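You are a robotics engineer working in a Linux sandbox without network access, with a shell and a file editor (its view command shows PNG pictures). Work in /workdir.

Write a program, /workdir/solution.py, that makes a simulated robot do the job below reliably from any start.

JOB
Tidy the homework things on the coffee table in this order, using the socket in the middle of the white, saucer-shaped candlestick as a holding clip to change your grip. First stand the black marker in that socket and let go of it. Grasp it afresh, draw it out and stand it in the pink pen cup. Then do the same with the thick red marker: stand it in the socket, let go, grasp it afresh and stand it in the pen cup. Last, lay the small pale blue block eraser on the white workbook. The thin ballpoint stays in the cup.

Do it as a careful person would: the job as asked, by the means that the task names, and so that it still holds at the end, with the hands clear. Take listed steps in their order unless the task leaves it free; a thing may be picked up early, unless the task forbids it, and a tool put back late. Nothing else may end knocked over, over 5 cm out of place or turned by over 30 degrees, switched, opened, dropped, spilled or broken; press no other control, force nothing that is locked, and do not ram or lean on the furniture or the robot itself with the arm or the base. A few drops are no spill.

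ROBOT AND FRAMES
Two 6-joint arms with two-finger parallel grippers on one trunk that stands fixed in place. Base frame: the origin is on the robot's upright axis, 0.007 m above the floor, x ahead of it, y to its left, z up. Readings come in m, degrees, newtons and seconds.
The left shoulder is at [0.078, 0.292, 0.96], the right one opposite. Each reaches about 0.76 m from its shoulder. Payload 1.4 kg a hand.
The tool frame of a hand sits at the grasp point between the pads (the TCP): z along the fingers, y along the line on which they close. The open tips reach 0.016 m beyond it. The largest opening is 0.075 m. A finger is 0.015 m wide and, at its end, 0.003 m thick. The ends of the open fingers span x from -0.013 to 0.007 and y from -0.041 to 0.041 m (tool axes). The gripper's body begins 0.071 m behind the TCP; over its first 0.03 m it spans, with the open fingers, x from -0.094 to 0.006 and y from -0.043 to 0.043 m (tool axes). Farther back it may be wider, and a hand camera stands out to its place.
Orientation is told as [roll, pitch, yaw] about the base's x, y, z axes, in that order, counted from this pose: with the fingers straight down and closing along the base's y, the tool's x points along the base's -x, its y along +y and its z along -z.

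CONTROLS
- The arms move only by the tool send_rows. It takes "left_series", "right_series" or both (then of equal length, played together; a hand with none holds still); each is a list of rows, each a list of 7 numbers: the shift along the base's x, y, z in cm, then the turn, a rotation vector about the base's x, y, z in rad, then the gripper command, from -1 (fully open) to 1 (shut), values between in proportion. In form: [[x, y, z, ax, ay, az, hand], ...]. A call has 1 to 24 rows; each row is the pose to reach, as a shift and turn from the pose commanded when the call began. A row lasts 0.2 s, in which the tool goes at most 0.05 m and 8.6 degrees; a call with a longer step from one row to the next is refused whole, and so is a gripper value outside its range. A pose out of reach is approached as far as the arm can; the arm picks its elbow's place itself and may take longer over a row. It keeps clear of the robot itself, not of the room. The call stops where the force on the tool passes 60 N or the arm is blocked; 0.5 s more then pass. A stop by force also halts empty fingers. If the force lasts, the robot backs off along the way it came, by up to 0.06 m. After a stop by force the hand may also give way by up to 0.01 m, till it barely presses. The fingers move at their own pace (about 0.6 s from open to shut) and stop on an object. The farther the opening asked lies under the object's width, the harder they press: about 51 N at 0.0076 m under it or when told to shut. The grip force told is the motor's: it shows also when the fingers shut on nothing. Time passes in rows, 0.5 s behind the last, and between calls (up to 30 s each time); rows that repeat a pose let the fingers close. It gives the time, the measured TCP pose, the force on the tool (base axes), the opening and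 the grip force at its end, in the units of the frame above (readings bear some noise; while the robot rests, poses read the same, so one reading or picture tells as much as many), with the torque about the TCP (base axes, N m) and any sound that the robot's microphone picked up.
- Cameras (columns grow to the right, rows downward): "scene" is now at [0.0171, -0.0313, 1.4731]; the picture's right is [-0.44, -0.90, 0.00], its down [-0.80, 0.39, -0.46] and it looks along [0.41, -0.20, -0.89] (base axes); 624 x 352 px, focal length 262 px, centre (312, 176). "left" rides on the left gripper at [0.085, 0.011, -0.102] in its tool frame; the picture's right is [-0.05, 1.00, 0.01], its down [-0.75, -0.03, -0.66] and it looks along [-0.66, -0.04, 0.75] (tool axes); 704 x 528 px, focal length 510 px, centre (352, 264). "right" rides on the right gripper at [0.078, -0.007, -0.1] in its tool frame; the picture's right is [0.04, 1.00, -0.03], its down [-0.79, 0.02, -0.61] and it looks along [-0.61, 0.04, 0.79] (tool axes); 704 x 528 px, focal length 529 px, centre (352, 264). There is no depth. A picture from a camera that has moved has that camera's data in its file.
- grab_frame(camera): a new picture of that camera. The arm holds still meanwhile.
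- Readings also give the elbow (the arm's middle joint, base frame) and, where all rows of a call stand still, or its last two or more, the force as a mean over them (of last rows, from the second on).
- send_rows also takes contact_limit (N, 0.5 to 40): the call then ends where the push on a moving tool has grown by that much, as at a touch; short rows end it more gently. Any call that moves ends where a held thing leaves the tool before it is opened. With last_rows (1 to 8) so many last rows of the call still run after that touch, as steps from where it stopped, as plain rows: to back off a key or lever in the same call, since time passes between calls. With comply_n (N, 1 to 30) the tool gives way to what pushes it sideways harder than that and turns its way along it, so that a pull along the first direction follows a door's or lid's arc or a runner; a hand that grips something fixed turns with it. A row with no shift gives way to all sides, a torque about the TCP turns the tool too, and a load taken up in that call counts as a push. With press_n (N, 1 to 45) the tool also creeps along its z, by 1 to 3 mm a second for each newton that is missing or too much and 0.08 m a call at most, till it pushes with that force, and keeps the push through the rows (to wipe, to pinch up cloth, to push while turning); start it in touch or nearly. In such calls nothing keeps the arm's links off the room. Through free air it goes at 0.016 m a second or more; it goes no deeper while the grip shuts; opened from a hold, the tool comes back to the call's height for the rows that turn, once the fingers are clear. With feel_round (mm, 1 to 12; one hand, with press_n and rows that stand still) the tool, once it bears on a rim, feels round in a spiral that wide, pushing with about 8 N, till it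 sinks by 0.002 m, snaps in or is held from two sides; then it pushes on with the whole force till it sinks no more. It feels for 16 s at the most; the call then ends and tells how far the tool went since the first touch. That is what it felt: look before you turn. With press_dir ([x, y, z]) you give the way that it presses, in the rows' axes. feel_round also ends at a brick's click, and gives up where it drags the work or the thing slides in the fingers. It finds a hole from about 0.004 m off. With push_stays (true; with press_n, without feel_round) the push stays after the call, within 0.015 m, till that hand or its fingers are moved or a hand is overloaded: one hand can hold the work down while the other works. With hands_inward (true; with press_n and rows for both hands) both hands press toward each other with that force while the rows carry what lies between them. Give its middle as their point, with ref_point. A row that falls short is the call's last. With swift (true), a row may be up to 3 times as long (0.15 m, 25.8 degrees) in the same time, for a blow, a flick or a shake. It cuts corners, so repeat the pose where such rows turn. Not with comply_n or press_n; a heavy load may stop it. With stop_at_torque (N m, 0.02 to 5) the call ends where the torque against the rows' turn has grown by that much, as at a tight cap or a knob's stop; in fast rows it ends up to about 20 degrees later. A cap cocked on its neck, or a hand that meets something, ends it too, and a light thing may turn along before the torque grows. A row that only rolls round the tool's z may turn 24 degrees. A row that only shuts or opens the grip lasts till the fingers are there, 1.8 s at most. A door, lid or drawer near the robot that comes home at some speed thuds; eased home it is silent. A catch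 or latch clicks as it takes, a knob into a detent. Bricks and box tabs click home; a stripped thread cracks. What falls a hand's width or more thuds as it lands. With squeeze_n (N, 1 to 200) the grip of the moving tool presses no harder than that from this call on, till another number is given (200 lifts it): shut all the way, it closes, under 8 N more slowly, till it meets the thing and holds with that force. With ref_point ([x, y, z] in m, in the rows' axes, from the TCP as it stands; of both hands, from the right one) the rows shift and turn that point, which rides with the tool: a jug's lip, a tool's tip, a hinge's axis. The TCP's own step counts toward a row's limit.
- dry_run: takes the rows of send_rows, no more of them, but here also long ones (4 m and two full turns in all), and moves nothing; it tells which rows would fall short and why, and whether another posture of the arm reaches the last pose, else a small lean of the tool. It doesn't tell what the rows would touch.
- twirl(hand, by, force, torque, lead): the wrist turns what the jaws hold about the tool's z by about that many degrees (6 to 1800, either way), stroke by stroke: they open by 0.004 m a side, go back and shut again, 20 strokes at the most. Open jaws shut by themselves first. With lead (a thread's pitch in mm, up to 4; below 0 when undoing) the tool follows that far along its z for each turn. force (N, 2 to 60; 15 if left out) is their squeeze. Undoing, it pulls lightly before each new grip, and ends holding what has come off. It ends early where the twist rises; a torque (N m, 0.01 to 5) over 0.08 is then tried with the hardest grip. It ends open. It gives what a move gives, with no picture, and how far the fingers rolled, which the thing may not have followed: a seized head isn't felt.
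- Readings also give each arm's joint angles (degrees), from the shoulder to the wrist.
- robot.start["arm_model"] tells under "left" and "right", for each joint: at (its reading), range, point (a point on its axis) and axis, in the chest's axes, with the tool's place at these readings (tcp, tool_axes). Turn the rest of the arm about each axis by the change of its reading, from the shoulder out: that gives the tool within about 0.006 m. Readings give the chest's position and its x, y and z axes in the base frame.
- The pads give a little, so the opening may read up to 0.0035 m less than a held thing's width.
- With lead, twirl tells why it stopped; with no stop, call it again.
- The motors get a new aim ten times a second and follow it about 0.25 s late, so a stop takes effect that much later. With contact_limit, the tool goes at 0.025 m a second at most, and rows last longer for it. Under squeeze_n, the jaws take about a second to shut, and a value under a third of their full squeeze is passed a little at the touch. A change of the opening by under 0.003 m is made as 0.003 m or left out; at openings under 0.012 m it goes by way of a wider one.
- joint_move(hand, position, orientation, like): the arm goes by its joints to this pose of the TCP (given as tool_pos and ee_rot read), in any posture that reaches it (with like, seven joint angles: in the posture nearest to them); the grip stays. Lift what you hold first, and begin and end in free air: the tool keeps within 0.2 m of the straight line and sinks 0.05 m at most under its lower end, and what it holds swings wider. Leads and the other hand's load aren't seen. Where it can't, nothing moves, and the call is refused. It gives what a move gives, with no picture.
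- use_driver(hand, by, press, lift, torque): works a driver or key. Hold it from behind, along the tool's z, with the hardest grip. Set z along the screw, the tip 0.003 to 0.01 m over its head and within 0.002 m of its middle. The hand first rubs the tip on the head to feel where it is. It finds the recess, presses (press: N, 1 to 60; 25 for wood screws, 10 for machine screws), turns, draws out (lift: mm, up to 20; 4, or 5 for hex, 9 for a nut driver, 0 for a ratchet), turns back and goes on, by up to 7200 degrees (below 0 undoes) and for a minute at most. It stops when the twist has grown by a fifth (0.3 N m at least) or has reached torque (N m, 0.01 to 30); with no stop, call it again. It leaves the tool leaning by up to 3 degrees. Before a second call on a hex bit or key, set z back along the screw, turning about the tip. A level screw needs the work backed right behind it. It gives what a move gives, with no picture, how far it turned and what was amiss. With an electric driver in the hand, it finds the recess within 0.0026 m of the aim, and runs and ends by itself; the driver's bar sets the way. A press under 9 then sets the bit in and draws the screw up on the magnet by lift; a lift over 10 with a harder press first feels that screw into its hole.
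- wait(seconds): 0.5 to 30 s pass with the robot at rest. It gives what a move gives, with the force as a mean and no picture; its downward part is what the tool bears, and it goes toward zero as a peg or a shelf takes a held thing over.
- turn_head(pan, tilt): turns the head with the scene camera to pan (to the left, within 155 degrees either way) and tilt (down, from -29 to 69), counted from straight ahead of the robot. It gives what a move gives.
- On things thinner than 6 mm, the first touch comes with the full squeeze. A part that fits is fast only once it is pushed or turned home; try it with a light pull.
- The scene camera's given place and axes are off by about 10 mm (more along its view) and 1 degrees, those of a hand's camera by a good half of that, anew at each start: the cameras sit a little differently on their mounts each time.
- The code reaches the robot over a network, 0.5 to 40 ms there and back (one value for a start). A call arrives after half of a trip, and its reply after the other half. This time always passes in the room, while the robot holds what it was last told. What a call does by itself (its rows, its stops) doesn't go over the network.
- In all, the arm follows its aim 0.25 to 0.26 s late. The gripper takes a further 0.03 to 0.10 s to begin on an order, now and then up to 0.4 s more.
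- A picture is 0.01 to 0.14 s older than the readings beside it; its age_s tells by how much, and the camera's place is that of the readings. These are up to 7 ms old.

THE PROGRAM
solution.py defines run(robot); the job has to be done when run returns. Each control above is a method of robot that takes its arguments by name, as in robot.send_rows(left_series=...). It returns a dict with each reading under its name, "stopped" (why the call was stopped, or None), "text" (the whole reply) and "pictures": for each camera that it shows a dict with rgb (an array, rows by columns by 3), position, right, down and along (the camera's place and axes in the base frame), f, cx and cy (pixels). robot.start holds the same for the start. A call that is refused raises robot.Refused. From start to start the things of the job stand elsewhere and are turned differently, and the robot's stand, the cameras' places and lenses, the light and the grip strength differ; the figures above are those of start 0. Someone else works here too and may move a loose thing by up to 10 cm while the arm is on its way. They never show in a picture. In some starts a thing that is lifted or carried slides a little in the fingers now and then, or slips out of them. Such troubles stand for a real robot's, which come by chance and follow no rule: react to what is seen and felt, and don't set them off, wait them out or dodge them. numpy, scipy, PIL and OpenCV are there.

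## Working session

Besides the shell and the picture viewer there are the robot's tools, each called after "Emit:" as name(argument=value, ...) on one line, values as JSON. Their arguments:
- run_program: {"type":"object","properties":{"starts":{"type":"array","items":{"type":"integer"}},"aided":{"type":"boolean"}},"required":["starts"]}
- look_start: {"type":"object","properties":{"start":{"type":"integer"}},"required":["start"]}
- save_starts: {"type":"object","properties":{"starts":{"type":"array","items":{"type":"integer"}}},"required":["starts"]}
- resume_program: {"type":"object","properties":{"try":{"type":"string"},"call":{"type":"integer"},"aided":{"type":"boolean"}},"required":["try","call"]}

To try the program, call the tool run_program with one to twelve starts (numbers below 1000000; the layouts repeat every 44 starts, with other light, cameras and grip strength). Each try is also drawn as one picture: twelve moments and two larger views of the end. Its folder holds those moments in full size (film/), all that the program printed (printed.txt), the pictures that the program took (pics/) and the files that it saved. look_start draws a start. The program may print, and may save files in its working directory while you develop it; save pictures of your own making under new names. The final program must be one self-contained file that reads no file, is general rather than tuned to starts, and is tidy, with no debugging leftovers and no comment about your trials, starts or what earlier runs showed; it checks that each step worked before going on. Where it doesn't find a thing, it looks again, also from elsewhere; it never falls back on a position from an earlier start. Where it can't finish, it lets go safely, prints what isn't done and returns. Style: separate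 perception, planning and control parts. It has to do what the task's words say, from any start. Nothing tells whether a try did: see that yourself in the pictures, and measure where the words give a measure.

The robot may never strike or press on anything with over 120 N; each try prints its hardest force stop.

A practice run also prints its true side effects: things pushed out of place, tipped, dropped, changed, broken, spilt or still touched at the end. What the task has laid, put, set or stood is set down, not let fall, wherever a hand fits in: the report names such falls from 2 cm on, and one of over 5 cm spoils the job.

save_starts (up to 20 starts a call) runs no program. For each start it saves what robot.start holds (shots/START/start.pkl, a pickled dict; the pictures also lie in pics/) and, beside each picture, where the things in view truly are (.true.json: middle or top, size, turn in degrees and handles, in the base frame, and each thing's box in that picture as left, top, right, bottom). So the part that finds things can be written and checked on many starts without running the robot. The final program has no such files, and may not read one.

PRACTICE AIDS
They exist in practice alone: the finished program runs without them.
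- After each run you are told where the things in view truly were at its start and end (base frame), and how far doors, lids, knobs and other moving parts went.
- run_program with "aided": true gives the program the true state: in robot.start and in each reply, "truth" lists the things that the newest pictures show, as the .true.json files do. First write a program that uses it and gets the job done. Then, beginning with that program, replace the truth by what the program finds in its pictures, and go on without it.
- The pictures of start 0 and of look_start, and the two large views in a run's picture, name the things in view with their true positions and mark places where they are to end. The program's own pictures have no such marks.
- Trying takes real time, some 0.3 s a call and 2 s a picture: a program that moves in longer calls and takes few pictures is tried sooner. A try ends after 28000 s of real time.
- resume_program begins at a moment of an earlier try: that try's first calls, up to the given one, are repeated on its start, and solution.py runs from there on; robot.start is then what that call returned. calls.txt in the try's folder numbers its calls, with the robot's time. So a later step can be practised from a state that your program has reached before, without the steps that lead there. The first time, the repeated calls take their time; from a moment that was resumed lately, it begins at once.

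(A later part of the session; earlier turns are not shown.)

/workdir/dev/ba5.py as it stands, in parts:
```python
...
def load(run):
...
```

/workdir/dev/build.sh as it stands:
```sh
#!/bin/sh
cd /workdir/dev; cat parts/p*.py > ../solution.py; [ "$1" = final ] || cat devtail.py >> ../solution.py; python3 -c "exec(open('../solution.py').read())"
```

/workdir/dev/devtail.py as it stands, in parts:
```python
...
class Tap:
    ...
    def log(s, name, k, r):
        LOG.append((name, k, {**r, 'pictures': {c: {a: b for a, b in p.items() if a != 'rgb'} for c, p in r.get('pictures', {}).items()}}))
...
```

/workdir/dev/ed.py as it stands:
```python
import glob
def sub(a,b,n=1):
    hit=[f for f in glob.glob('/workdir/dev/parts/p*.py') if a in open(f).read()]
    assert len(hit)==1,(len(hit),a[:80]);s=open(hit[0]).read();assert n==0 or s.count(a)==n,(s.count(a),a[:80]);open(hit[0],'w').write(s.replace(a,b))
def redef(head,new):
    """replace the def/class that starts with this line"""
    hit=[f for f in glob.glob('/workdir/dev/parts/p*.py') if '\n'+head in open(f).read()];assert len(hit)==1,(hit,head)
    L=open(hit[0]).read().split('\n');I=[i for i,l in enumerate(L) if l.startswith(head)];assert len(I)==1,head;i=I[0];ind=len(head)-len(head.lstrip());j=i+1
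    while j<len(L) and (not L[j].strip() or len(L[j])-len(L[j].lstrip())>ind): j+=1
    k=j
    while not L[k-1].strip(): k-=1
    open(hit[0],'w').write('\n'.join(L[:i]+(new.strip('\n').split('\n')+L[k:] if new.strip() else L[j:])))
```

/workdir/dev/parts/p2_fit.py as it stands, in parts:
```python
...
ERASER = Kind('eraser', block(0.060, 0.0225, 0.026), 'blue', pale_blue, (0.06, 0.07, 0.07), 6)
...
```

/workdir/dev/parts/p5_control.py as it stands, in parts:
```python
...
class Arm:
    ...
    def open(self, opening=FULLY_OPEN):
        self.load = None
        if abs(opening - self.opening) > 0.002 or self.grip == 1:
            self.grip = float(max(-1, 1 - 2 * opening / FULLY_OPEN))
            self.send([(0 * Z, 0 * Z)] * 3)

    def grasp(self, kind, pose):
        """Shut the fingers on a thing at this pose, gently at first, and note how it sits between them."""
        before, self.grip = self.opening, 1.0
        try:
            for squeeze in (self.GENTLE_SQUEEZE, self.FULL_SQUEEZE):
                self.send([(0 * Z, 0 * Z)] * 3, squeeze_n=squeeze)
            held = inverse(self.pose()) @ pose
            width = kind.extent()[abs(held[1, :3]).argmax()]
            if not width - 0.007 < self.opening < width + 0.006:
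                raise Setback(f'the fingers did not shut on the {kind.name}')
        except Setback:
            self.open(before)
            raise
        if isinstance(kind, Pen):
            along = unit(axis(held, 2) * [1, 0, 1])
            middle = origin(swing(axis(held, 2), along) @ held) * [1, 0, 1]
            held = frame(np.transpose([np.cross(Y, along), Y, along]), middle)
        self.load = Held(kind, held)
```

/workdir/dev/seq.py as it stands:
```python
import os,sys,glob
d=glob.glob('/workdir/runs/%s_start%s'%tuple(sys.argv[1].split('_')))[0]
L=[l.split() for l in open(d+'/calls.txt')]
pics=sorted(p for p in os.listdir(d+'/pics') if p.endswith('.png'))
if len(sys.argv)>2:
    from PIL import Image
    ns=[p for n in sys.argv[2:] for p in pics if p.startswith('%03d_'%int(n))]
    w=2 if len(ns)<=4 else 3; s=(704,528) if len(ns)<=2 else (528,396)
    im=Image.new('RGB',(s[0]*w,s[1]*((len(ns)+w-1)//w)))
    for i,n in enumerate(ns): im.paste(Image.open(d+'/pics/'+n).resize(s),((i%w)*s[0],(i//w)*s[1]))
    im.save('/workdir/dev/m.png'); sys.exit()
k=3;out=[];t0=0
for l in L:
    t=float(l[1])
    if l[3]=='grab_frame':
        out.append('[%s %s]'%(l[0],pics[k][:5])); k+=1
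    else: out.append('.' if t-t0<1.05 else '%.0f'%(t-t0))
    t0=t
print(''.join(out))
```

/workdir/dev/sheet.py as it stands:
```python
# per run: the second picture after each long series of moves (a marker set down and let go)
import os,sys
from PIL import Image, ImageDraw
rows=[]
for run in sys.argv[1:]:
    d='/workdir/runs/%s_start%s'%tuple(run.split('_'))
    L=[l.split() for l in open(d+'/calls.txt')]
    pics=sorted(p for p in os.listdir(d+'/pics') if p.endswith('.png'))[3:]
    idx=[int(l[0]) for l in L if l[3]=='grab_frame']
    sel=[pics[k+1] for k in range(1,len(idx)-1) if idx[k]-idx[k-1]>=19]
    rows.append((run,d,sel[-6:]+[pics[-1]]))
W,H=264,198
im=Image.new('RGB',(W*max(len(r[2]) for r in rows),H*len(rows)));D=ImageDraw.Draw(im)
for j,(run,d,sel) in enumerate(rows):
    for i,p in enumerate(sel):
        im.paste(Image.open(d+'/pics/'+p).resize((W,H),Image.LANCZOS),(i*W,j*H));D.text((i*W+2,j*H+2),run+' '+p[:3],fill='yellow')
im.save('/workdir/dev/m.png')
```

```bash
cd /workdir/dev; ./build.sh final; cat ../runs/047_start5029/printed.txt; awk '$1>=897' ../runs/051_start5029/trace.txt | cut -c1-100 | sed 's/  */ /g' | tr '\n' ';'; echo; grep -n "eraser" ../runs/051_start5029/trace.txt | head -12
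```

```text
Trying again: the red marker is not seen where it was.
Trying again: the red marker is not seen where it was.
Trying again: the red marker slipped out of the fingers.
Trying again: the red marker is not seen where it was.
INJECT slant 56 believed 74;INJECT slant 56 believed 44;897 advance_eraser() !! the eraser is not to be found;897 find(workbook) -> True;902 check(workbook) -> 0.0013;902 detect(workbook [0.38 0.27 0.44] 0.1200) -> workbook:0.80;902 find(eraser) -> False;904 check(eraser) -> nan;904 detect(eraser [0.35 0.07 0.44] 0.1200) -> None;906 check(eraser [0.35 0.07 0.44] 0.2000) -> nan;906 detect(eraser [0.35 0.07 0.44] 0.2000) -> None;906 glance(eraser) -> [ 0.42 -0.37 0.44];910 detect(eraser [ 0.39 -0.08 0.44] 0.5000) -> eraser:0.63;912 check(eraser [ 0.42 -0.37 0.44] 0.2000) -> nan;912 detect(eraser [ 0.42 -0.37 0.44] 0.2000) -> None;914 check(eraser [ 0.19 -0.13 0.44] 0.2000) -> inf;914 detect(eraser [ 0.19 -0.13 0.44] 0.2000) -> eraser:0.46;916 check(eraser) -> nan;916 detect(eraser [ 0.15 -0.11 0.44] 0.1200) -> None;918 check(eraser [0.22 0.05 0.44] 0.2000) -> inf;918 detect(eraser [0.22 0.05 0.44] 0.2000) -> eraser:0.58;922 check(eraser) -> 0.0454;922 detect(eraser [0.27 0.16 0.46] 0.1200) -> eraser:0.46;924 check(eraser) -> nan;924 detect(eraser [0.25 0.18 0.46] 0.1200) -> None;927 check(eraser [ 0.31 -0.28 0.44] 0.2000) -> nan;927 detect(eraser [ 0.31 -0.28 0.44] 0.2000) -> None;931 check(eraser [0.4 0.13 0.44] 0.2000) -> nan;931 detect(eraser [0.4 0.13 0.44] 0.2000) -> None;936 check(eraser [ 0.55 -0.22 0.44] 0.2000) -> nan;936 detect(eraser [ 0.55 -0.22 0.44] 0.2000) -> None;938 check(eraser [ 0.59 -0.01 0.44] 0.2000) -> nan;938 detect(eraser [ 0.59 -0.01 0.44] 0.2000) -> None;938 advance_eraser() !! the eraser is not seen where it was;938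 find(workbook) -> True;943 check(workbook) -> 0.0002;943 detect(workbook [0.38 0.27 0.44] 0.1200) -> workbook:0.82;943 find(eraser) -> True;945 check(eraser [0.25 0.18 0.44] 0.2000) -> inf;945 detect(eraser [0.25 0.18 0.44] 0.2000) -> eraser:0.53;948 check(eraser) -> nan;948 detect(eraser [0.23 0.38 0.44] 0.1200) -> None;948 glance(eraser) -> [ 0.42 -0.37 0.44];951 detect(eraser [ 0.39 -0.08 0.44] 0.5000) -> eraser:0.63;954 check(eraser [ 0.42 -0.37 0.44] 0.2000) -> inf;954 detect(eraser [ 0.42 -0.37 0.44] 0.2000) -> eraser:0.49;956 check(eraser) -> 0.0034;956 detect(eraser [ 0.42 -0.37 0.44] 0.1200) -> eraser:0.54;956 plan_pick(eraser) -> -0.0817 left;956 plan_relay(eraser) -> 0.0120 right;958 check(eraser) -> nan;958 detect(eraser [ 0.42 -0.37 0.44] 0.0250) -> None;958 advance_eraser() -> False;958 find(workbook) -> True;962 check(workbook) -> 0.0023;962 detect(workbook [0.38 0.27 0.44] 0.1200) -> workbook:0.81;962 find(eraser) -> True;965 check(eraser) -> nan;965 detect(eraser [ 0.42 -0.37 0.44] 0.1200) -> None;967 check(eraser [ 0.42 -0.37 0.44] 0.2000) -> inf;967 detect(eraser [ 0.42 -0.37 0.44] 0.2000) -> eraser:0.61;969 check(eraser) -> 0.0014;969 detect(eraser [ 0.42 -0.37 0.44] 0.1200) -> eraser:0.50;969 plan_pick(eraser) -> -0.0809 left;969 plan_relay(eraser) -> 0.0120 right;971 check(eraser) -> nan;971 detect(eraser [ 0.42 -0.37 0.45] 0.0250) -> None;975 touch_down(right -0.0010) -> inf;979 grasp(right eraser);985 touch_down(right) -> -0.0003;996 advance_eraser() -> False;996 find(workbook) -> True;1000 check(workbook) -> 0.0005;1000 detect(workbook [0.38 0.27 0.44] 0.1200) -> workbook:0.81;1000 find(eraser) -> True;1002 check(eraser) -> 0.0052;1002 detect(eraser [0.34 0.01 0.44] 0.1200) -> eraser:0.76;1002 plan_pick(eraser) -> 0.0120 left;1004 check(eraser)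 -> 0.0074;1004 detect(eraser [0.34 0.01 0.44] 0.0250) -> eraser:0.56;1008 touch_down(left -0.0010) -> inf;1012 grasp(left eraser);1015 deliver(left workbook);1017 check(workbook) -> 0.0117;1017 detect(workbook [0.38 0.27 0.44] 0.0400) -> workbook:0.69;1018 touch_down(left) -> -0.0019;1029 advance_eraser() -> True;1029 find(workbook) -> True;1031 check(workbook) -> 0.0109;1031 detect(workbook [0.39 0.27 0.44] 0.1200) -> workbook:0.81;1031 see_on_paper() -> True;1033 persist();1033 withdraw() -> True;
6:  4   detect(eraser [ 0.42 -0.09  0.43] 0.3300) -> eraser:0.79
22: 17   find(eraser) -> True
23: 19    check(eraser) -> 0.0080
24: 19     detect(eraser [ 0.58 -0.21  0.44] 0.1200) -> eraser:0.82
346:861  advance_eraser() -> False
350:866   find(eraser) -> True
351:870    check(eraser) -> 0.0005
352:870     detect(eraser [ 0.57 -0.2   0.44] 0.1200) -> eraser:0.81
353:870   plan_pick(eraser) -> -0.0792 left
354:870   plan_relay(eraser) -> 0.0076 right
355:872   check(eraser) -> 0.0011
356:872    detect(eraser [ 0.57 -0.2   0.44] 0.0250) -> eraser:0.68
```

```bash
cd /workdir/dev; awk '$1>=861 && $1<=897' ../runs/051_start5029/trace.txt | cut -c1-100 | sed 's/  */ /g' | tr '\n' ';'; echo; python3 seq.py 051_5029 | grep -o "\[866.*" | cut -c1-900; ls ../runs/051_start5029
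```

```text
861 check(pen cup) -> 0.0007;861 detect(pen cup [ 0.39 -0.08 0.44] 0.1200) -> pen cup:0.67;861 detect_standing(black marker pen cup) -> black marker:0.75;861 detect_standing(red marker pen cup) -> red marker:0.69;861 detect_standing(ballpoint pen cup) -> None;861 persist();861 advance_eraser() -> False;861 find(workbook) -> True;866 check(workbook) -> 0.0017;866 detect(workbook [0.38 0.27 0.44] 0.1200) -> workbook:0.81;866 find(eraser) -> True;870 check(eraser) -> 0.0005;870 detect(eraser [ 0.57 -0.2 0.44] 0.1200) -> eraser:0.81;870 plan_pick(eraser) -> -0.0792 left;870 plan_relay(eraser) -> 0.0076 right;872 check(eraser) -> 0.0011;872 detect(eraser [ 0.57 -0.2 0.44] 0.0250) -> eraser:0.68;875 touch_down(right -0.0010) -> inf;879 grasp(right eraser);884 touch_down(right) -> 0.0032;897 advance_eraser() !! the eraser is not to be found;897 find(workbook) -> True;
[866 809_r]625[870 812_r]8[872 824_r]2111...312511.........1216451[902 830_r]4[904 832_r]3[906 834_r]631[910 836_r]4[912 839_r]4[914 842_r]4[916 862_r]5[918 865_r]625[922 867_r]3[924 869_r]63[927 871_r]351[931 873_r]6163[936 885_r]3[938 914_r]6351[943 917_r]3[945 922_l]6.[948 926_r]31[951 928_r]62[954 959_l]3[956 961_l]6[958 963_l]614[962 967_s]44[965 969_r]3[967 971_r]4[969 973_r]5[971 975_r]11111...3126411......1121644[1000 979_l]4[1002 981_l]4[1004 984_r]21111...3124[1017 988_l]21.......1213[1031 993_r]3[1033 996_r]4
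calls.txt
film
film.png
log.pkl
pics
printed.txt
solution.py
trace.txt
use.txt
views.pkl
```

```bash
cd /workdir/dev; python3 - <<'E'
import pickle,numpy as np
L=pickle.load(open('../runs/051_start5029/log.pkl','rb'))
for i in range(876,906):
    n,k,r=L[i]
    if n=='send_rows':
        s='right' if 'right_series' in k else 'left'
        print(i,s,len(k[s+'_series']),'g%.2f'%k[s+'_series'][-1][-1],r['right_tool_pos'],r['right_ee_rot'],r['right_gripper_width'],r['right_grip_force'],[ (a,b) for a,b in r.items() if 'sound' in a or 'hear' in a])
    else: print(i,n)
E
ls ../runs/051_start5029/pics | wc -l;  ls ../runs/051_start5029/pics | tail -4
```

```text
876 right 3 g-1.00 [0.5608, -0.1979, 0.4742] [1.7, -26.7, 2.2] 0.0747 0.1 []
877 right 2 g-1.00 [0.5643, -0.1977, 0.472] [1.8, -27.1, 2.1] 0.0747 0.1 []
878 right 2 g-1.00 [0.5653, -0.1979, 0.468] [1.7, -27.1, 2.1] 0.0747 0.1 []
879 right 2 g-1.00 [0.5653, -0.1983, 0.4657] [1.7, -27.1, 2.1] 0.0747 0.2 []
880 right 3 g1.00 [0.5659, -0.1972, 0.4657] [1.8, -26.9, 2.2] 0.0546 12.0 []
881 right 3 g1.00 [0.566, -0.197, 0.4657] [1.9, -27.0, 2.2] 0.0515 48.0 []
882 right 6 g1.00 [0.5638, -0.1954, 0.5137] [1.9, -26.4, 2.4] 0.0515 48.0 []
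883 right 22 g1.00 [0.3337, 0.0787, 0.5229] [1.9, -27.7, 51.4] 0.0515 47.8 []
884 right 4 g1.00 [0.3334, 0.0813, 0.5001] [1.6, -27.7, 50.9] 0.0515 47.7 []
885 right 3 g1.00 [0.3336, 0.0822, 0.4989] [1.7, -27.8, 51.0] 0.0515 47.9 []
886 right 2 g1.00 [0.3326, 0.0811, 0.4896] [1.7, -27.7, 51.0] 0.0515 47.9 []
887 right 2 g1.00 [0.333, 0.0814, 0.4846] [1.7, -27.8, 50.9] 0.0515 48.1 []
888 right 2 g1.00 [0.3332, 0.0821, 0.4814] [1.7, -27.9, 50.9] 0.0515 47.4 []
889 right 2 g1.00 [0.3325, 0.0816, 0.4775] [1.7, -27.9, 51.0] 0.0515 47.8 []
890 right 2 g1.00 [0.3324, 0.0819, 0.4741] [1.7, -27.9, 51.0] 0.0515 47.4 []
891 right 2 g1.00 [0.332, 0.081, 0.4706] [1.7, -27.9, 51.0] 0.0515 47.8 []
892 right 2 g1.00 [0.3318, 0.081, 0.4679] [1.7, -27.8, 51.0] 0.0515 47.6 []
893 right 2 g1.00 [0.3328, 0.0809, 0.4674] [1.8, -27.5, 50.9] 0.0515 47.5 []
894 right 2 g1.00 [0.3329, 0.0812, 0.4671] [1.7, -27.0, 50.9] 0.0515 48.5 []
895 right 3 g-0.85 [0.3349, 0.0848, 0.4674] [1.9, -28.2, 50.9] 0.0698 0.6 []
896 right 7 g-0.85 [0.3344, 0.0774, 0.5185] [1.9, -27.6, 50.8] 0.0694 0.0 []
897 right 3 g-1.00 [0.3342, 0.0768, 0.5195] [2.0, -27.6, 50.8] 0.0744 0.0 []
898 right 24 g-1.00 [0.525, -0.2544, 0.7574] [-4.1, -30.5, 5.2] 0.0744 0.1 []
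899 right 19 g-1.00 [0.291, -0.547, 0.8108] [0.2, -17.3, -49.0] 0.0744 0.1 [('heard', 'thud')]
900 left 24 g-1.00 [0.291, -0.547, 0.8108] [0.2, -17.3, -49.0] 0.0744 0.1 []
901 left 4 g-1.00 [0.291, -0.547, 0.8108] [0.2, -17.3, -49.0] 0.0744 0.1 []
902 grab_frame
903 left 16 g-1.00 [0.291, -0.547, 0.8108] [0.2, -17.3, -49.0] 0.0744 0.1 []
904 grab_frame
905 left 9 g-1.00 [0.291, -0.547, 0.8108] [0.2, -17.3, -49.0] 0.0744 0.1 []
306
993_right.json
993_right.png
996_right.json
996_right.png
```

```bash
cd /workdir/dev; cat > t_thud.py <<'E'
import pickle,glob,numpy as np
n_end=0
for f in sorted(glob.glob('../runs/0*/log.pkl')):
    try: L=pickle.load(open(f,'rb'))
    except Exception as e: continue
    out=[];ends=[]
    try:
        for i,(n,k,r) in enumerate(L):
            if r.get('heard'): out.append((i,r['heard']))
            if n=='send_rows' and k.get('squeeze_n')==200:
                s='right' if 'right_series' in k else 'left'
                if r[s+'_gripper_width']>0.04: ends.append((i,L[i-1][2][s+'_gripper_width'],r[s+'_gripper_width']))
            elif n=='send_rows' and 'squeeze_n' not in k and i>1:
                s='right' if 'right_series' in k else 'left'
                if r[s+'_gripper_width']>0.04 and r[s+'_grip_force']>20 and L[i-1][2].get(s+'_grip_force',99)<5: ends.append((i,r[s+'_gripper_width']))
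    except Exception as e: continue
    if out or ends: print(f.split('/')[2],len(L),out,'ENDS' if ends else '',ends)
E
python3 t_thud.py; sed -n 897,900p ../runs/051_start5029/calls.txt | cut -c1-150; ls ../runs/051_start5029/film; grep -n "ERASER =" parts/*
```

```text
012_start0 318 [(227, 'thud')]  []
012_start4 398 [(256, 'thud')]  []
018_start13 440 [] ENDS [(387, 0.0528)]
018_start24 274 [] ENDS [(252, 0.0567)]
019_start35 1391 [(432, 'thud'), (433, 'thud, thud')]  []
020_start145 371 [] ENDS [(317, 0.0502)]
020_start42 348 [] ENDS [(327, 0.0526)]
020_start86 321 [] ENDS [(302, 0.0515)]
023_start61 481 [(93, 'thud')]  []
024_start1553 428 [] ENDS [(372, 0.051)]
025_start1737 450 [(66, 'thud'), (88, 'thud')]  []
025_start1783 411 [(105, 'thud'), (161, 'thud')]  []
025_start1829 456 [(73, 'thud'), (95, 'thud')]  []
025_start1922 510 [(115, 'thud')]  []
025_start1968 455 [(65, 'thud')]  []
025_start2060 603 [(126, 'thud')]  []
037_start4204 391 [] ENDS [(314, 0.056, 0.0536)]
039_start4657 304 [] ENDS [(284, 0.0605, 0.0584)]
046_start4657 410 [] ENDS [(389, 0.0605, 0.0584)]
050_start4838 373 [] ENDS [(352, 0.0574, 0.053)]
050_start5035 633 [(461, 'thud')]  []
051_start4838 615 [] ENDS [(594, 0.0549, 0.0521)]
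051_start5029 1035 [(899, 'thud')] ENDS [(881, 0.0546, 0.0515)]
897 1234.2 s send_rows
898 1239.8 s send_rows
899 1244.1 s send_rows
900 1249.5 s send_rows
00_0s.png
01_55s.png
02_102s.png
03_172s.png
04_276s.png
05_380s.png
06_581s.png
07_759s.png
08_933s.png
09_1150s.png
10_1336s.png
11_1513s.png
parts/p2_fit.py:87:ERASER = Kind('eraser', block(0.060, 0.0225, 0.026), 'blue', pale_blue, (0.06, 0.07, 0.07), 6)
```

```bash
cd /workdir/dev; grep -l "eraser" ../runs/0[2-5]*/printed.txt | while read f; do echo $(echo $f | cut -d/ -f3) $(grep -h "Trying.*eraser" $f | sed 's/Trying again: the//' | head -3); done | cut -c1-200; cat > ../solution.py <<'E'
def run(robot):
    robot.grab_frame(camera='right')
    r = robot.send_rows(right_series=[[0,0,0,0,0,0,-0.85]]*3)
    robot.grab_frame(camera='right')
    r = robot.send_rows(right_series=[[0,-0.1*i,i,0,0,0,-0.85] for i in range(1,8)])
    r = robot.grab_frame(camera='right')
    print([t for t in r.get('truth',[]) if 'eraser' in str(t)])
    r = robot.send_rows(right_series=[[0,0,0,0,0,0,-1]]*3)
    r = robot.grab_frame(camera='right')
    print([t for t in r.get('truth',[]) if 'eraser' in str(t)])
    robot.turn_head(pan=12, tilt=66)
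    robot.grab_frame(camera='scene')
    raise RuntimeError('probe only')
E
```

```text
022_start440 eraser is not seen where it was.
023_start1185 fingers did not get down beside the eraser. fingers did not get down beside the eraser. fingers did not get down beside the eraser.
025_start1599 eraser is not seen where it was.
025_start1968 eraser slipped out of the fingers.
025_start2060 eraser is not seen where it was.
032_start3238 eraser is not seen where it was.
033_start3316 eraser is not seen where it was.
033_start3326 eraser is not seen where it was.
034_start3796 eraser is not seen where it was.
035_start3886 eraser is not seen where it was.
035_start4204 fingers did not shut on the eraser.
036_start4249 eraser is not seen where it was.
036_start4295 eraser is not seen where it was.
037_start4204 fingers did not shut on the eraser.
037_start4430 eraser is not seen where it was.
038_start4657
038_start4747 eraser is not seen where it was.
039_start4747 eraser is not seen where it was.
046_start4747 eraser is not seen where it was.
047_start5042
050_start5026
050_start5042
051_start5029 eraser is not to be found. eraser is not seen where it was.
```

Emit:
resume_program(try="051_start5029", call=894, aided=true)

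```text
start 5029: the program crashed; ended at 1235 s after 9 calls; force stops 0; side effects: eraser was let fall 5 cm into its place; picture: runs/052_start5029/film.png
truly, at the start (base frame, m): marker middle [0.562, 0.018, 0.449], turned 87.0 degrees; white candlestick top [0.381, -0.23, 0.447], turned -132.0 degrees; pen cup top [0.391, -0.08, 0.445], turned 128.0 degrees; marker middle [0.563, -0.052, 0.449], turned 87.0 degrees; eraser middle [0.574, -0.199, 0.454], turned 5.0 degrees; workbook middle [0.381, 0.268, 0.448], turned 6.0 degrees; ballpoint pen middle [0.376, -0.093, 0.528], turned 127.0 degrees; pen cup middle [0.391, -0.08, 0.504], turned 128.0 degrees; enamel candlestick middle [0.372, -0.24, 0.459], turned -132.0 degrees; coffee table middle [0.389, -0.112, 0.217], turned 85.0 degrees
truly, at the end (base frame, m): marker middle [0.378, -0.077, 0.553], turned -114.0 degrees; marker middle [0.394, -0.093, 0.538], turned -127.0 degrees; eraser middle [0.339, 0.071, 0.504], turned 62.0 degrees; workbook middle [0.381, 0.268, 0.448], turned 6.0 degrees; pen cup middle [0.391, -0.08, 0.504], turned 128.0 degrees; coffee table middle [0.389, -0.112, 0.217], turned 85.0 degrees; enamel candlestick middle [0.34, -0.216, 0.459], turned -142.0 degrees
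truly, parts that move: soundbar power button slides from 0 (shut) to 2 (open) mm: -0 at the start, -0 to -0 on the way, -0 at the end
[{'name': 'eraser', 'centre': [0.34, 0.068, 0.507], 'size': [0.021, 0.056, 0.024], 'yaw': 57.0, 'tilt': 5, 'foot_top_z': [0.492, 0.521]}]
[{'name': 'eraser', 'centre': [0.338, 0.07, 0.505], 'size': [0.021, 0.056, 0.024], 'yaw': 59.0, 'tilt': 2, 'foot_top_z': [0.492, 0.518]}]
Traceback (most recent call last):
  File "solution.py", line 13, in run
    raise RuntimeError('probe only')
RuntimeError: probe only
```

```bash
cd /workdir/dev; ./build.sh final; ls ../runs/052_start5029/pics/*.png | tail -8; python3 - <<'E'
import glob
from PIL import Image
P=sorted(glob.glob('../runs/052_start5029/pics/*.png'))[-5:]
im=Image.new('RGB',(528*2,396*2))
for i,p in enumerate(P[:4]): im.paste(Image.open(p).resize((528,396)),((i%2)*528,(i//2)*396))
im.save('m.png')
E
```

```text
../runs/052_start5029/pics/953_right.png
../runs/052_start5029/pics/955_right.png
../runs/052_start5029/pics/957_right.png
../runs/052_start5029/pics/959_right.png
../runs/052_start5029/pics/961_scene.png
```

View /workdir/dev/m.png

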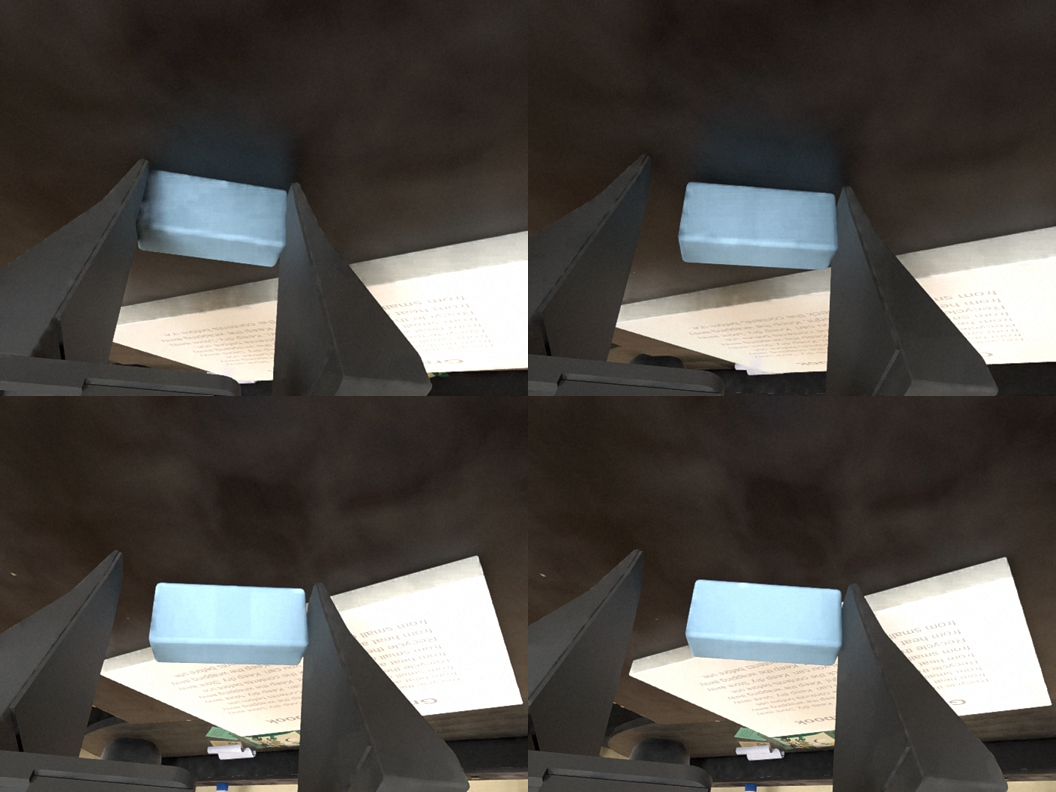

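```bash
cd /workdir/dev; cat > mk_sq.py <<'E'
import pickle,sys
L=pickle.load(open('../runs/051_start5029/log.pkl','rb'))
calls=[L[i][1] for i in range(880,898)]
calls[1]['squeeze_n']=float(sys.argv[1])
open('../solution.py','w').write('CALLS=%r\n'%calls+'''
def run(robot):
    for i,k in enumerate(CALLS):
        r=robot.send_rows(**k)
        if i in (1,14): print(r['right_gripper_width'],r['right_grip_force'])
    r = robot.grab_frame(camera='right')
    print([t for t in r.get('truth',[]) if 'eraser' in str(t)])
    raise SystemError('probe only')
''')
E
python3 mk_sq.py 200
```

```text
(no output)
```

Emit:
resume_program(try="051_start5029", call=879, aided=true)

```text
start 5029: the program crashed; ended at 1234 s after 19 calls; force stops 0; side effects: eraser was let fall 5 cm into its place; picture: runs/053_start5029/film.png
truly, at the start (base frame, m): marker middle [0.562, 0.018, 0.449], turned 87.0 degrees; white candlestick top [0.381, -0.23, 0.447], turned -132.0 degrees; pen cup top [0.391, -0.08, 0.445], turned 128.0 degrees; marker middle [0.563, -0.052, 0.449], turned 87.0 degrees; eraser middle [0.574, -0.199, 0.454], turned 5.0 degrees; workbook middle [0.381, 0.268, 0.448], turned 6.0 degrees; ballpoint pen middle [0.376, -0.093, 0.528], turned 127.0 degrees; pen cup middle [0.391, -0.08, 0.504], turned 128.0 degrees; enamel candlestick middle [0.372, -0.24, 0.459], turned -132.0 degrees; coffee table middle [0.389, -0.112, 0.217], turned 85.0 degrees
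truly, at the end (base frame, m): marker middle [0.378, -0.077, 0.553], turned -114.0 degrees; marker middle [0.394, -0.093, 0.538], turned -127.0 degrees; eraser middle [0.347, 0.081, 0.454], turned 62.0 degrees; workbook middle [0.381, 0.268, 0.448], turned 6.0 degrees; pen cup middle [0.391, -0.08, 0.504], turned 128.0 degrees; coffee table middle [0.389, -0.112, 0.217], turned 85.0 degrees; enamel candlestick middle [0.34, -0.216, 0.459], turned -142.0 degrees; soundbar power button middle [0.279, 0.784, 0.439], slid to -0.0 (shut 0.0, open 0.002)
truly, parts that move: soundbar power button slides from 0 (shut) to 2 (open) mm: -0 at the start, -0 to -0 on the way, -0 at the end
0.0515 47.4
0.0515 47.7
[{'name': 'eraser', 'centre': [0.347, 0.081, 0.454], 'size': [0.021, 0.056, 0.024], 'yaw': 62.0, 'tilt': 0, 'foot_top_z': [0.441, 0.466]}]
Traceback (most recent call last):
  File "solution.py", line 9, in run
    raise SystemError('probe only')
SystemError: probe only
```

```bash
cd /workdir/dev; python3 mk_sq.py 15
```

```text
(no output)
```

Emit:
resume_program(try="051_start5029", call=879, aided=true)

```text
start 5029: the program crashed; ended at 1234 s after 19 calls; force stops 0; side effects: none; picture: runs/054_start5029/film.png
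truly, at the start (base frame, m): marker middle [0.562, 0.018, 0.449], turned 87.0 degrees; white candlestick top [0.381, -0.23, 0.447], turned -132.0 degrees; pen cup top [0.391, -0.08, 0.445], turned 128.0 degrees; marker middle [0.563, -0.052, 0.449], turned 87.0 degrees; eraser middle [0.574, -0.199, 0.454], turned 5.0 degrees; workbook middle [0.381, 0.268, 0.448], turned 6.0 degrees; ballpoint pen middle [0.376, -0.093, 0.528], turned 127.0 degrees; pen cup middle [0.391, -0.08, 0.504], turned 128.0 degrees; enamel candlestick middle [0.372, -0.24, 0.459], turned -132.0 degrees; coffee table middle [0.389, -0.112, 0.217], turned 85.0 degrees
truly, at the end (base frame, m): eraser middle [0.356, 0.076, 0.454], turned 52.0 degrees; workbook middle [0.381, 0.268, 0.448], turned 6.0 degrees; pen cup middle [0.391, -0.08, 0.504], turned 128.0 degrees; coffee table middle [0.389, -0.112, 0.217], turned 85.0 degrees; enamel candlestick middle [0.34, -0.216, 0.459], turned -142.0 degrees; soundbar power button middle [0.279, 0.784, 0.439], slid to -0.0 (shut 0.0, open 0.002); soundbar volume down button middle [0.309, 0.784, 0.439], slid to -0.0 (shut 0.0, open 0.002); soundbar volume up button middle [0.339, 0.784, 0.439], slid to -0.0 (shut 0.0, open 0.002)
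truly, parts that move: soundbar power button slides from 0 (shut) to 2 (open) mm: -0 at the start, -0 to -0 on the way, -0 at the end; soundbar volume down button slides from 0 (shut) to 2 (open) mm: -0 at the start, -0 to -0 on the way, -0 at the end; soundbar volume up button slides from 0 (shut) to 2 (open) mm: -0 at the start, -0 to -0 on the way, -0 at the end
0.0546 10.2
0.0546 10.9
[{'name': 'eraser', 'centre': [0.356, 0.076, 0.454], 'size': [0.021, 0.056, 0.024], 'yaw': 52.0, 'tilt': 0, 'foot_top_z': [0.441, 0.466]}]
Traceback (most recent call last):
  File "solution.py", line 9, in run
    raise SystemError('probe only')
SystemError: probe only
```

```bash
cd /workdir/dev; ./build.sh final
```

```text
(no output)
```

```bash
cd /workdir/dev; cat > e31.py <<'E'
from ed import *
sub('''        """Shut the fingers on a thing at this pose, gently at first, and note how it sits between them."""
        before, self.grip = self.opening, 1.0
        try:
            for squeeze in (self.GENTLE_SQUEEZE, self.FULL_SQUEEZE):
''','''        """Shut the fingers gently on a thing at this pose, and note how it sits between them.

        A marker is then gripped hard against pivoting; rubber is not, as it may cling to a pad.
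        """
        before, self.grip = self.opening, 1.0
        hold = self.GENTLE_SQUEEZE if kind is ERASER else self.FULL_SQUEEZE
        try:
            for squeeze in (self.GENTLE_SQUEEZE, hold):
''')
E
python3 e31.py; ./build.sh final; python3 lint.py | tail -1; cp ../solution.py final_v12.py; rm -rf parts_v12; cp -r parts parts_v12; md5sum ../solution.py; python3 -c "
print([(s,s%44) for s in [5064,5070,5073,5079,5086,5090,5097,5099]])"
```

```text
2337 lines; >110: 14 max 117
44f912eb536949d750548beecf85817f  ../solution.py
[(5064, 4), (5070, 10), (5073, 13), (5079, 19), (5086, 26), (5090, 30), (5097, 37), (5099, 39)]
```

Emit:
run_program(starts=[5064,5070,5073,5079,5086,5090,5097,5099])

```text
start 5064: the program ran to its end; ended at 537 s after 312 calls; force stops 0; side effects: none; picture: runs/055_start5064/film.png
truly, at the start (base frame, m): marker middle [0.386, -0.055, 0.431], turned -87.0 degrees; white candlestick top [0.517, 0.179, 0.429], turned 3.0 degrees; marker middle [0.383, -0.079, 0.431], turned -87.0 degrees; eraser middle [0.348, 0.008, 0.438], turned 151.0 degrees; workbook middle [0.561, -0.257, 0.431], turned 170.0 degrees; ballpoint pen middle [0.564, 0.022, 0.51], turned -88.0 degrees; pen cup middle [0.545, 0.02, 0.486], turned -87.0 degrees; enamel candlestick middle [0.529, 0.179, 0.441], turned 3.0 degrees; coffee table middle [0.532, 0.039, 0.212], turned -89.0 degrees
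truly, at the end (base frame, m): marker middle [0.545, 0.033, 0.535], turned -66.0 degrees; white candlestick top [0.516, 0.178, 0.429], turned 3.0 degrees; pen cup top [0.545, 0.02, 0.428], turned -87.0 degrees; marker middle [0.552, 0.01, 0.52], turned 126.0 degrees; eraser middle [0.565, -0.257, 0.452], turned 99.0 degrees; workbook middle [0.561, -0.257, 0.431], turned 170.0 degrees

start 5070: the program ran to its end; ended at 526 s after 309 calls; force stops 0; side effects: none; picture: runs/055_start5070/film.png
truly, at the start (base frame, m): marker middle [0.419, -0.103, 0.45], turned -97.0 degrees; white candlestick top [0.59, 0.109, 0.448], turned -7.0 degrees; marker middle [0.41, -0.079, 0.45], turned -97.0 degrees; eraser middle [0.398, 0.092, 0.455], turned 129.0 degrees; workbook middle [0.566, -0.342, 0.45], turned -177.0 degrees; ballpoint pen middle [0.587, -0.087, 0.529], turned 107.0 degrees; pen cup middle [0.606, -0.08, 0.505], turned 108.0 degrees; enamel candlestick middle [0.603, 0.108, 0.46], turned -7.0 degrees
truly, at the end (base frame, m): marker middle [0.609, -0.073, 0.554], turned -25.0 degrees; white candlestick top [0.581, 0.111, 0.448], turned -7.0 degrees; eraser middle [0.571, -0.341, 0.469], turned 73.0 degrees; workbook middle [0.566, -0.342, 0.45], turned -177.0 degrees

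start 5073: the program ran to its end; ended at 719 s after 419 calls; force stops 0; side effects: none; picture: runs/055_start5073/film.png
truly, at the start (base frame, m): marker middle [0.562, 0.018, 0.449], turned 87.0 degrees; white candlestick top [0.381, -0.23, 0.447], turned -132.0 degrees; marker middle [0.563, -0.052, 0.449], turned 87.0 degrees; eraser middle [0.574, -0.199, 0.454], turned 5.0 degrees; workbook middle [0.381, 0.268, 0.448], turned 6.0 degrees; ballpoint pen middle [0.376, -0.093, 0.528], turned 127.0 degrees; pen cup middle [0.391, -0.08, 0.504], turned 128.0 degrees; enamel candlestick middle [0.372, -0.24, 0.459], turned -132.0 degrees; coffee table middle [0.389, -0.112, 0.217], turned 85.0 degrees
truly, at the end (base frame, m): marker middle [0.381, -0.075, 0.553], turned -164.0 degrees; white candlestick top [0.38, -0.23, 0.447], turned -132.0 degrees; marker middle [0.397, -0.091, 0.538], turned -118.0 degrees; eraser middle [0.382, 0.268, 0.468], turned 96.0 degrees; workbook middle [0.381, 0.268, 0.448], turned 6.0 degrees
Trying again: the red marker is not seen where it was.

start 5079: the program ran to its end; ended at 533 s after 305 calls; force stops 0; side effects: none; picture: runs/055_start5079/film.png
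truly, at the start (base frame, m): marker middle [0.284, 0.012, 0.451], turned -89.0 degrees; white candlestick top [0.434, 0.292, 0.449], turned 1.0 degrees; marker middle [0.278, 0.08, 0.451], turned -89.0 degrees; eraser middle [0.268, 0.136, 0.456], turned -25.0 degrees; workbook middle [0.406, -0.169, 0.451], turned -159.0 degrees; ballpoint pen middle [0.477, 0.133, 0.531], turned -90.0 degrees; pen cup middle [0.457, 0.132, 0.507], turned -89.0 degrees; enamel candlestick middle [0.446, 0.292, 0.461], turned 1.0 degrees; coffee table middle [0.445, 0.152, 0.223], turned -91.0 degrees; glass middle [0.607, 0.539, 0.509], turned -89.0 degrees
truly, at the end (base frame, m): marker middle [0.454, 0.145, 0.555], turned 89.0 degrees; white candlestick top [0.434, 0.292, 0.449], turned 1.0 degrees; marker middle [0.455, 0.121, 0.54], turned 93.0 degrees; eraser middle [0.396, -0.147, 0.47], turned 12.0 degrees; workbook middle [0.406, -0.169, 0.451], turned -159.0 degrees; glass middle [0.607, 0.539, 0.509], turned -89.0 degrees

start 5086: the program ran to its end; ended at 538 s after 309 calls; force stops 0; side effects: none; picture: runs/055_start5086/film.png
truly, at the start (base frame, m): marker middle [0.378, -0.056, 0.421], turned -93.0 degrees; white candlestick top [0.53, 0.162, 0.419], turned -3.0 degrees; marker middle [0.373, -0.08, 0.421], turned -93.0 degrees; eraser middle [0.333, 0.033, 0.428], turned 154.0 degrees; workbook middle [0.595, -0.336, 0.421], turned -95.0 degrees; ballpoint pen middle [0.541, -0.015, 0.501], turned 76.0 degrees; pen cup middle [0.561, -0.018, 0.477], turned 77.0 degrees; enamel candlestick middle [0.543, 0.161, 0.431], turned -3.0 degrees; coffee table middle [0.531, 0.022, 0.204], turned -95.0 degrees; glass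 middle [0.711, 0.377, 0.479], turned -93.0 degrees
truly, at the end (base frame, m): marker middle [0.55, 0.008, 0.524], turned -18.0 degrees; white candlestick top [0.533, 0.162, 0.419], turned -3.0 degrees; marker middle [0.56, -0.031, 0.51], turned 149.0 degrees; eraser middle [0.598, -0.336, 0.442], turned 95.0 degrees; workbook middle [0.596, -0.336, 0.421], turned -95.0 degrees

start 5090: the program ran to its end; ended at 715 s after 471 calls; force stops 0; side effects: none; picture: runs/055_start5090/film.png
truly, at the start (base frame, m): marker middle [0.303, 0.041, 0.456], turned -95.0 degrees; white candlestick top [0.483, 0.306, 0.454], turned -5.0 degrees; marker middle [0.304, 0.111, 0.456], turned -95.0 degrees; eraser middle [0.322, 0.198, 0.461], turned -143.0 degrees; workbook middle [0.559, -0.122, 0.456], turned 90.0 degrees; ballpoint pen middle [0.509, 0.144, 0.535], turned -96.0 degrees; pen cup middle [0.49, 0.145, 0.511], turned -95.0 degrees; enamel candlestick middle [0.496, 0.305, 0.466], turned -5.0 degrees; coffee table middle [0.479, 0.166, 0.225], turned -96.0 degrees
truly, at the end (base frame, m): white candlestick top [0.493, 0.3, 0.454], turned -4.0 degrees; marker middle [0.48, 0.147, 0.545], turned 68.0 degrees; eraser middle [0.569, -0.123, 0.475], turned 119.0 degrees; workbook middle [0.559, -0.122, 0.456], turned 90.0 degrees
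Trying again: the black marker is not seen where it was.
Trying again: the pen cup is not seen where it was.
Trying again: the candlestick is not seen where it was.

start 5097: the program ran to its end; ended at 548 s after 319 calls; force stops 0; side effects: none; picture: runs/055_start5097/film.png
truly, at the start (base frame, m): marker middle [0.379, -0.081, 0.462], turned -97.0 degrees; white candlestick top [0.568, 0.178, 0.46], turned -7.0 degrees; marker middle [0.383, -0.011, 0.462], turned -97.0 degrees; eraser middle [0.394, 0.125, 0.468], turned 43.0 degrees; workbook middle [0.524, -0.245, 0.462], turned 173.0 degrees; enamel candlestick middle [0.58, 0.177, 0.472], turned -7.0 degrees; pen cup middle [0.574, -0.005, 0.517], turned 99.0 degrees; coffee table middle [0.559, 0.038, 0.231], turned -98.0 degrees
truly, at the end (base frame, m): marker middle [0.58, -0.018, 0.566], turned -33.0 degrees; white candlestick top [0.57, 0.178, 0.46], turned -7.0 degrees; marker middle [0.571, 0.006, 0.551], turned -33.0 degrees; eraser middle [0.529, -0.244, 0.482], turned -17.0 degrees; workbook middle [0.524, -0.245, 0.462], turned 173.0 degrees
Trying again: the red marker is not seen where it was.
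Trying again: the eraser is not seen where it was.

start 5099: the program ran to its end; ended at 614 s after 382 calls; force stops 0; side effects: none; picture: runs/055_start5099/film.png
truly, at the start (base frame, m): marker middle [0.44, -0.066, 0.433], turned -90.0 degrees; white candlestick top [0.581, 0.162, 0.431], turned 0.0 degrees; marker middle [0.436, -0.09, 0.433], turned -90.0 degrees; eraser middle [0.424, 0.009, 0.439], turned -19.0 degrees; workbook middle [0.608, -0.315, 0.433], turned -95.0 degrees; ballpoint pen middle [0.622, 0.003, 0.512], turned -90.0 degrees; pen cup middle [0.602, 0.002, 0.488], turned -90.0 degrees; enamel candlestick middle [0.593, 0.162, 0.443], turned 0.0 degrees; coffee table middle [0.59, 0.022, 0.214], turned -91.0 degrees
truly, at the end (base frame, m): marker middle [0.618, 0.025, 0.536], turned -32.0 degrees; white candlestick top [0.577, 0.162, 0.431], turned 0.0 degrees; pen cup top [0.602, 0.002, 0.43], turned -90.0 degrees; marker middle [0.606, -0.011, 0.522], turned -43.0 degrees; eraser middle [0.612, -0.314, 0.453], turned -65.0 degrees; workbook middle [0.608, -0.315, 0.433], turned -95.0 degrees
```

```bash
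cd /workdir/dev; python3 sheet.py 055_5064 055_5070 055_5073 055_5079 055_5086 055_5090 055_5097 055_5099; python3 - <<'E'
from PIL import Image
ims=[Image.open('/workdir/runs/%s/film.png'%r) for r in ('055_start5070','055_start5090')]
print(ims[0].size)
E
```

```text
(1280, 1000)
```

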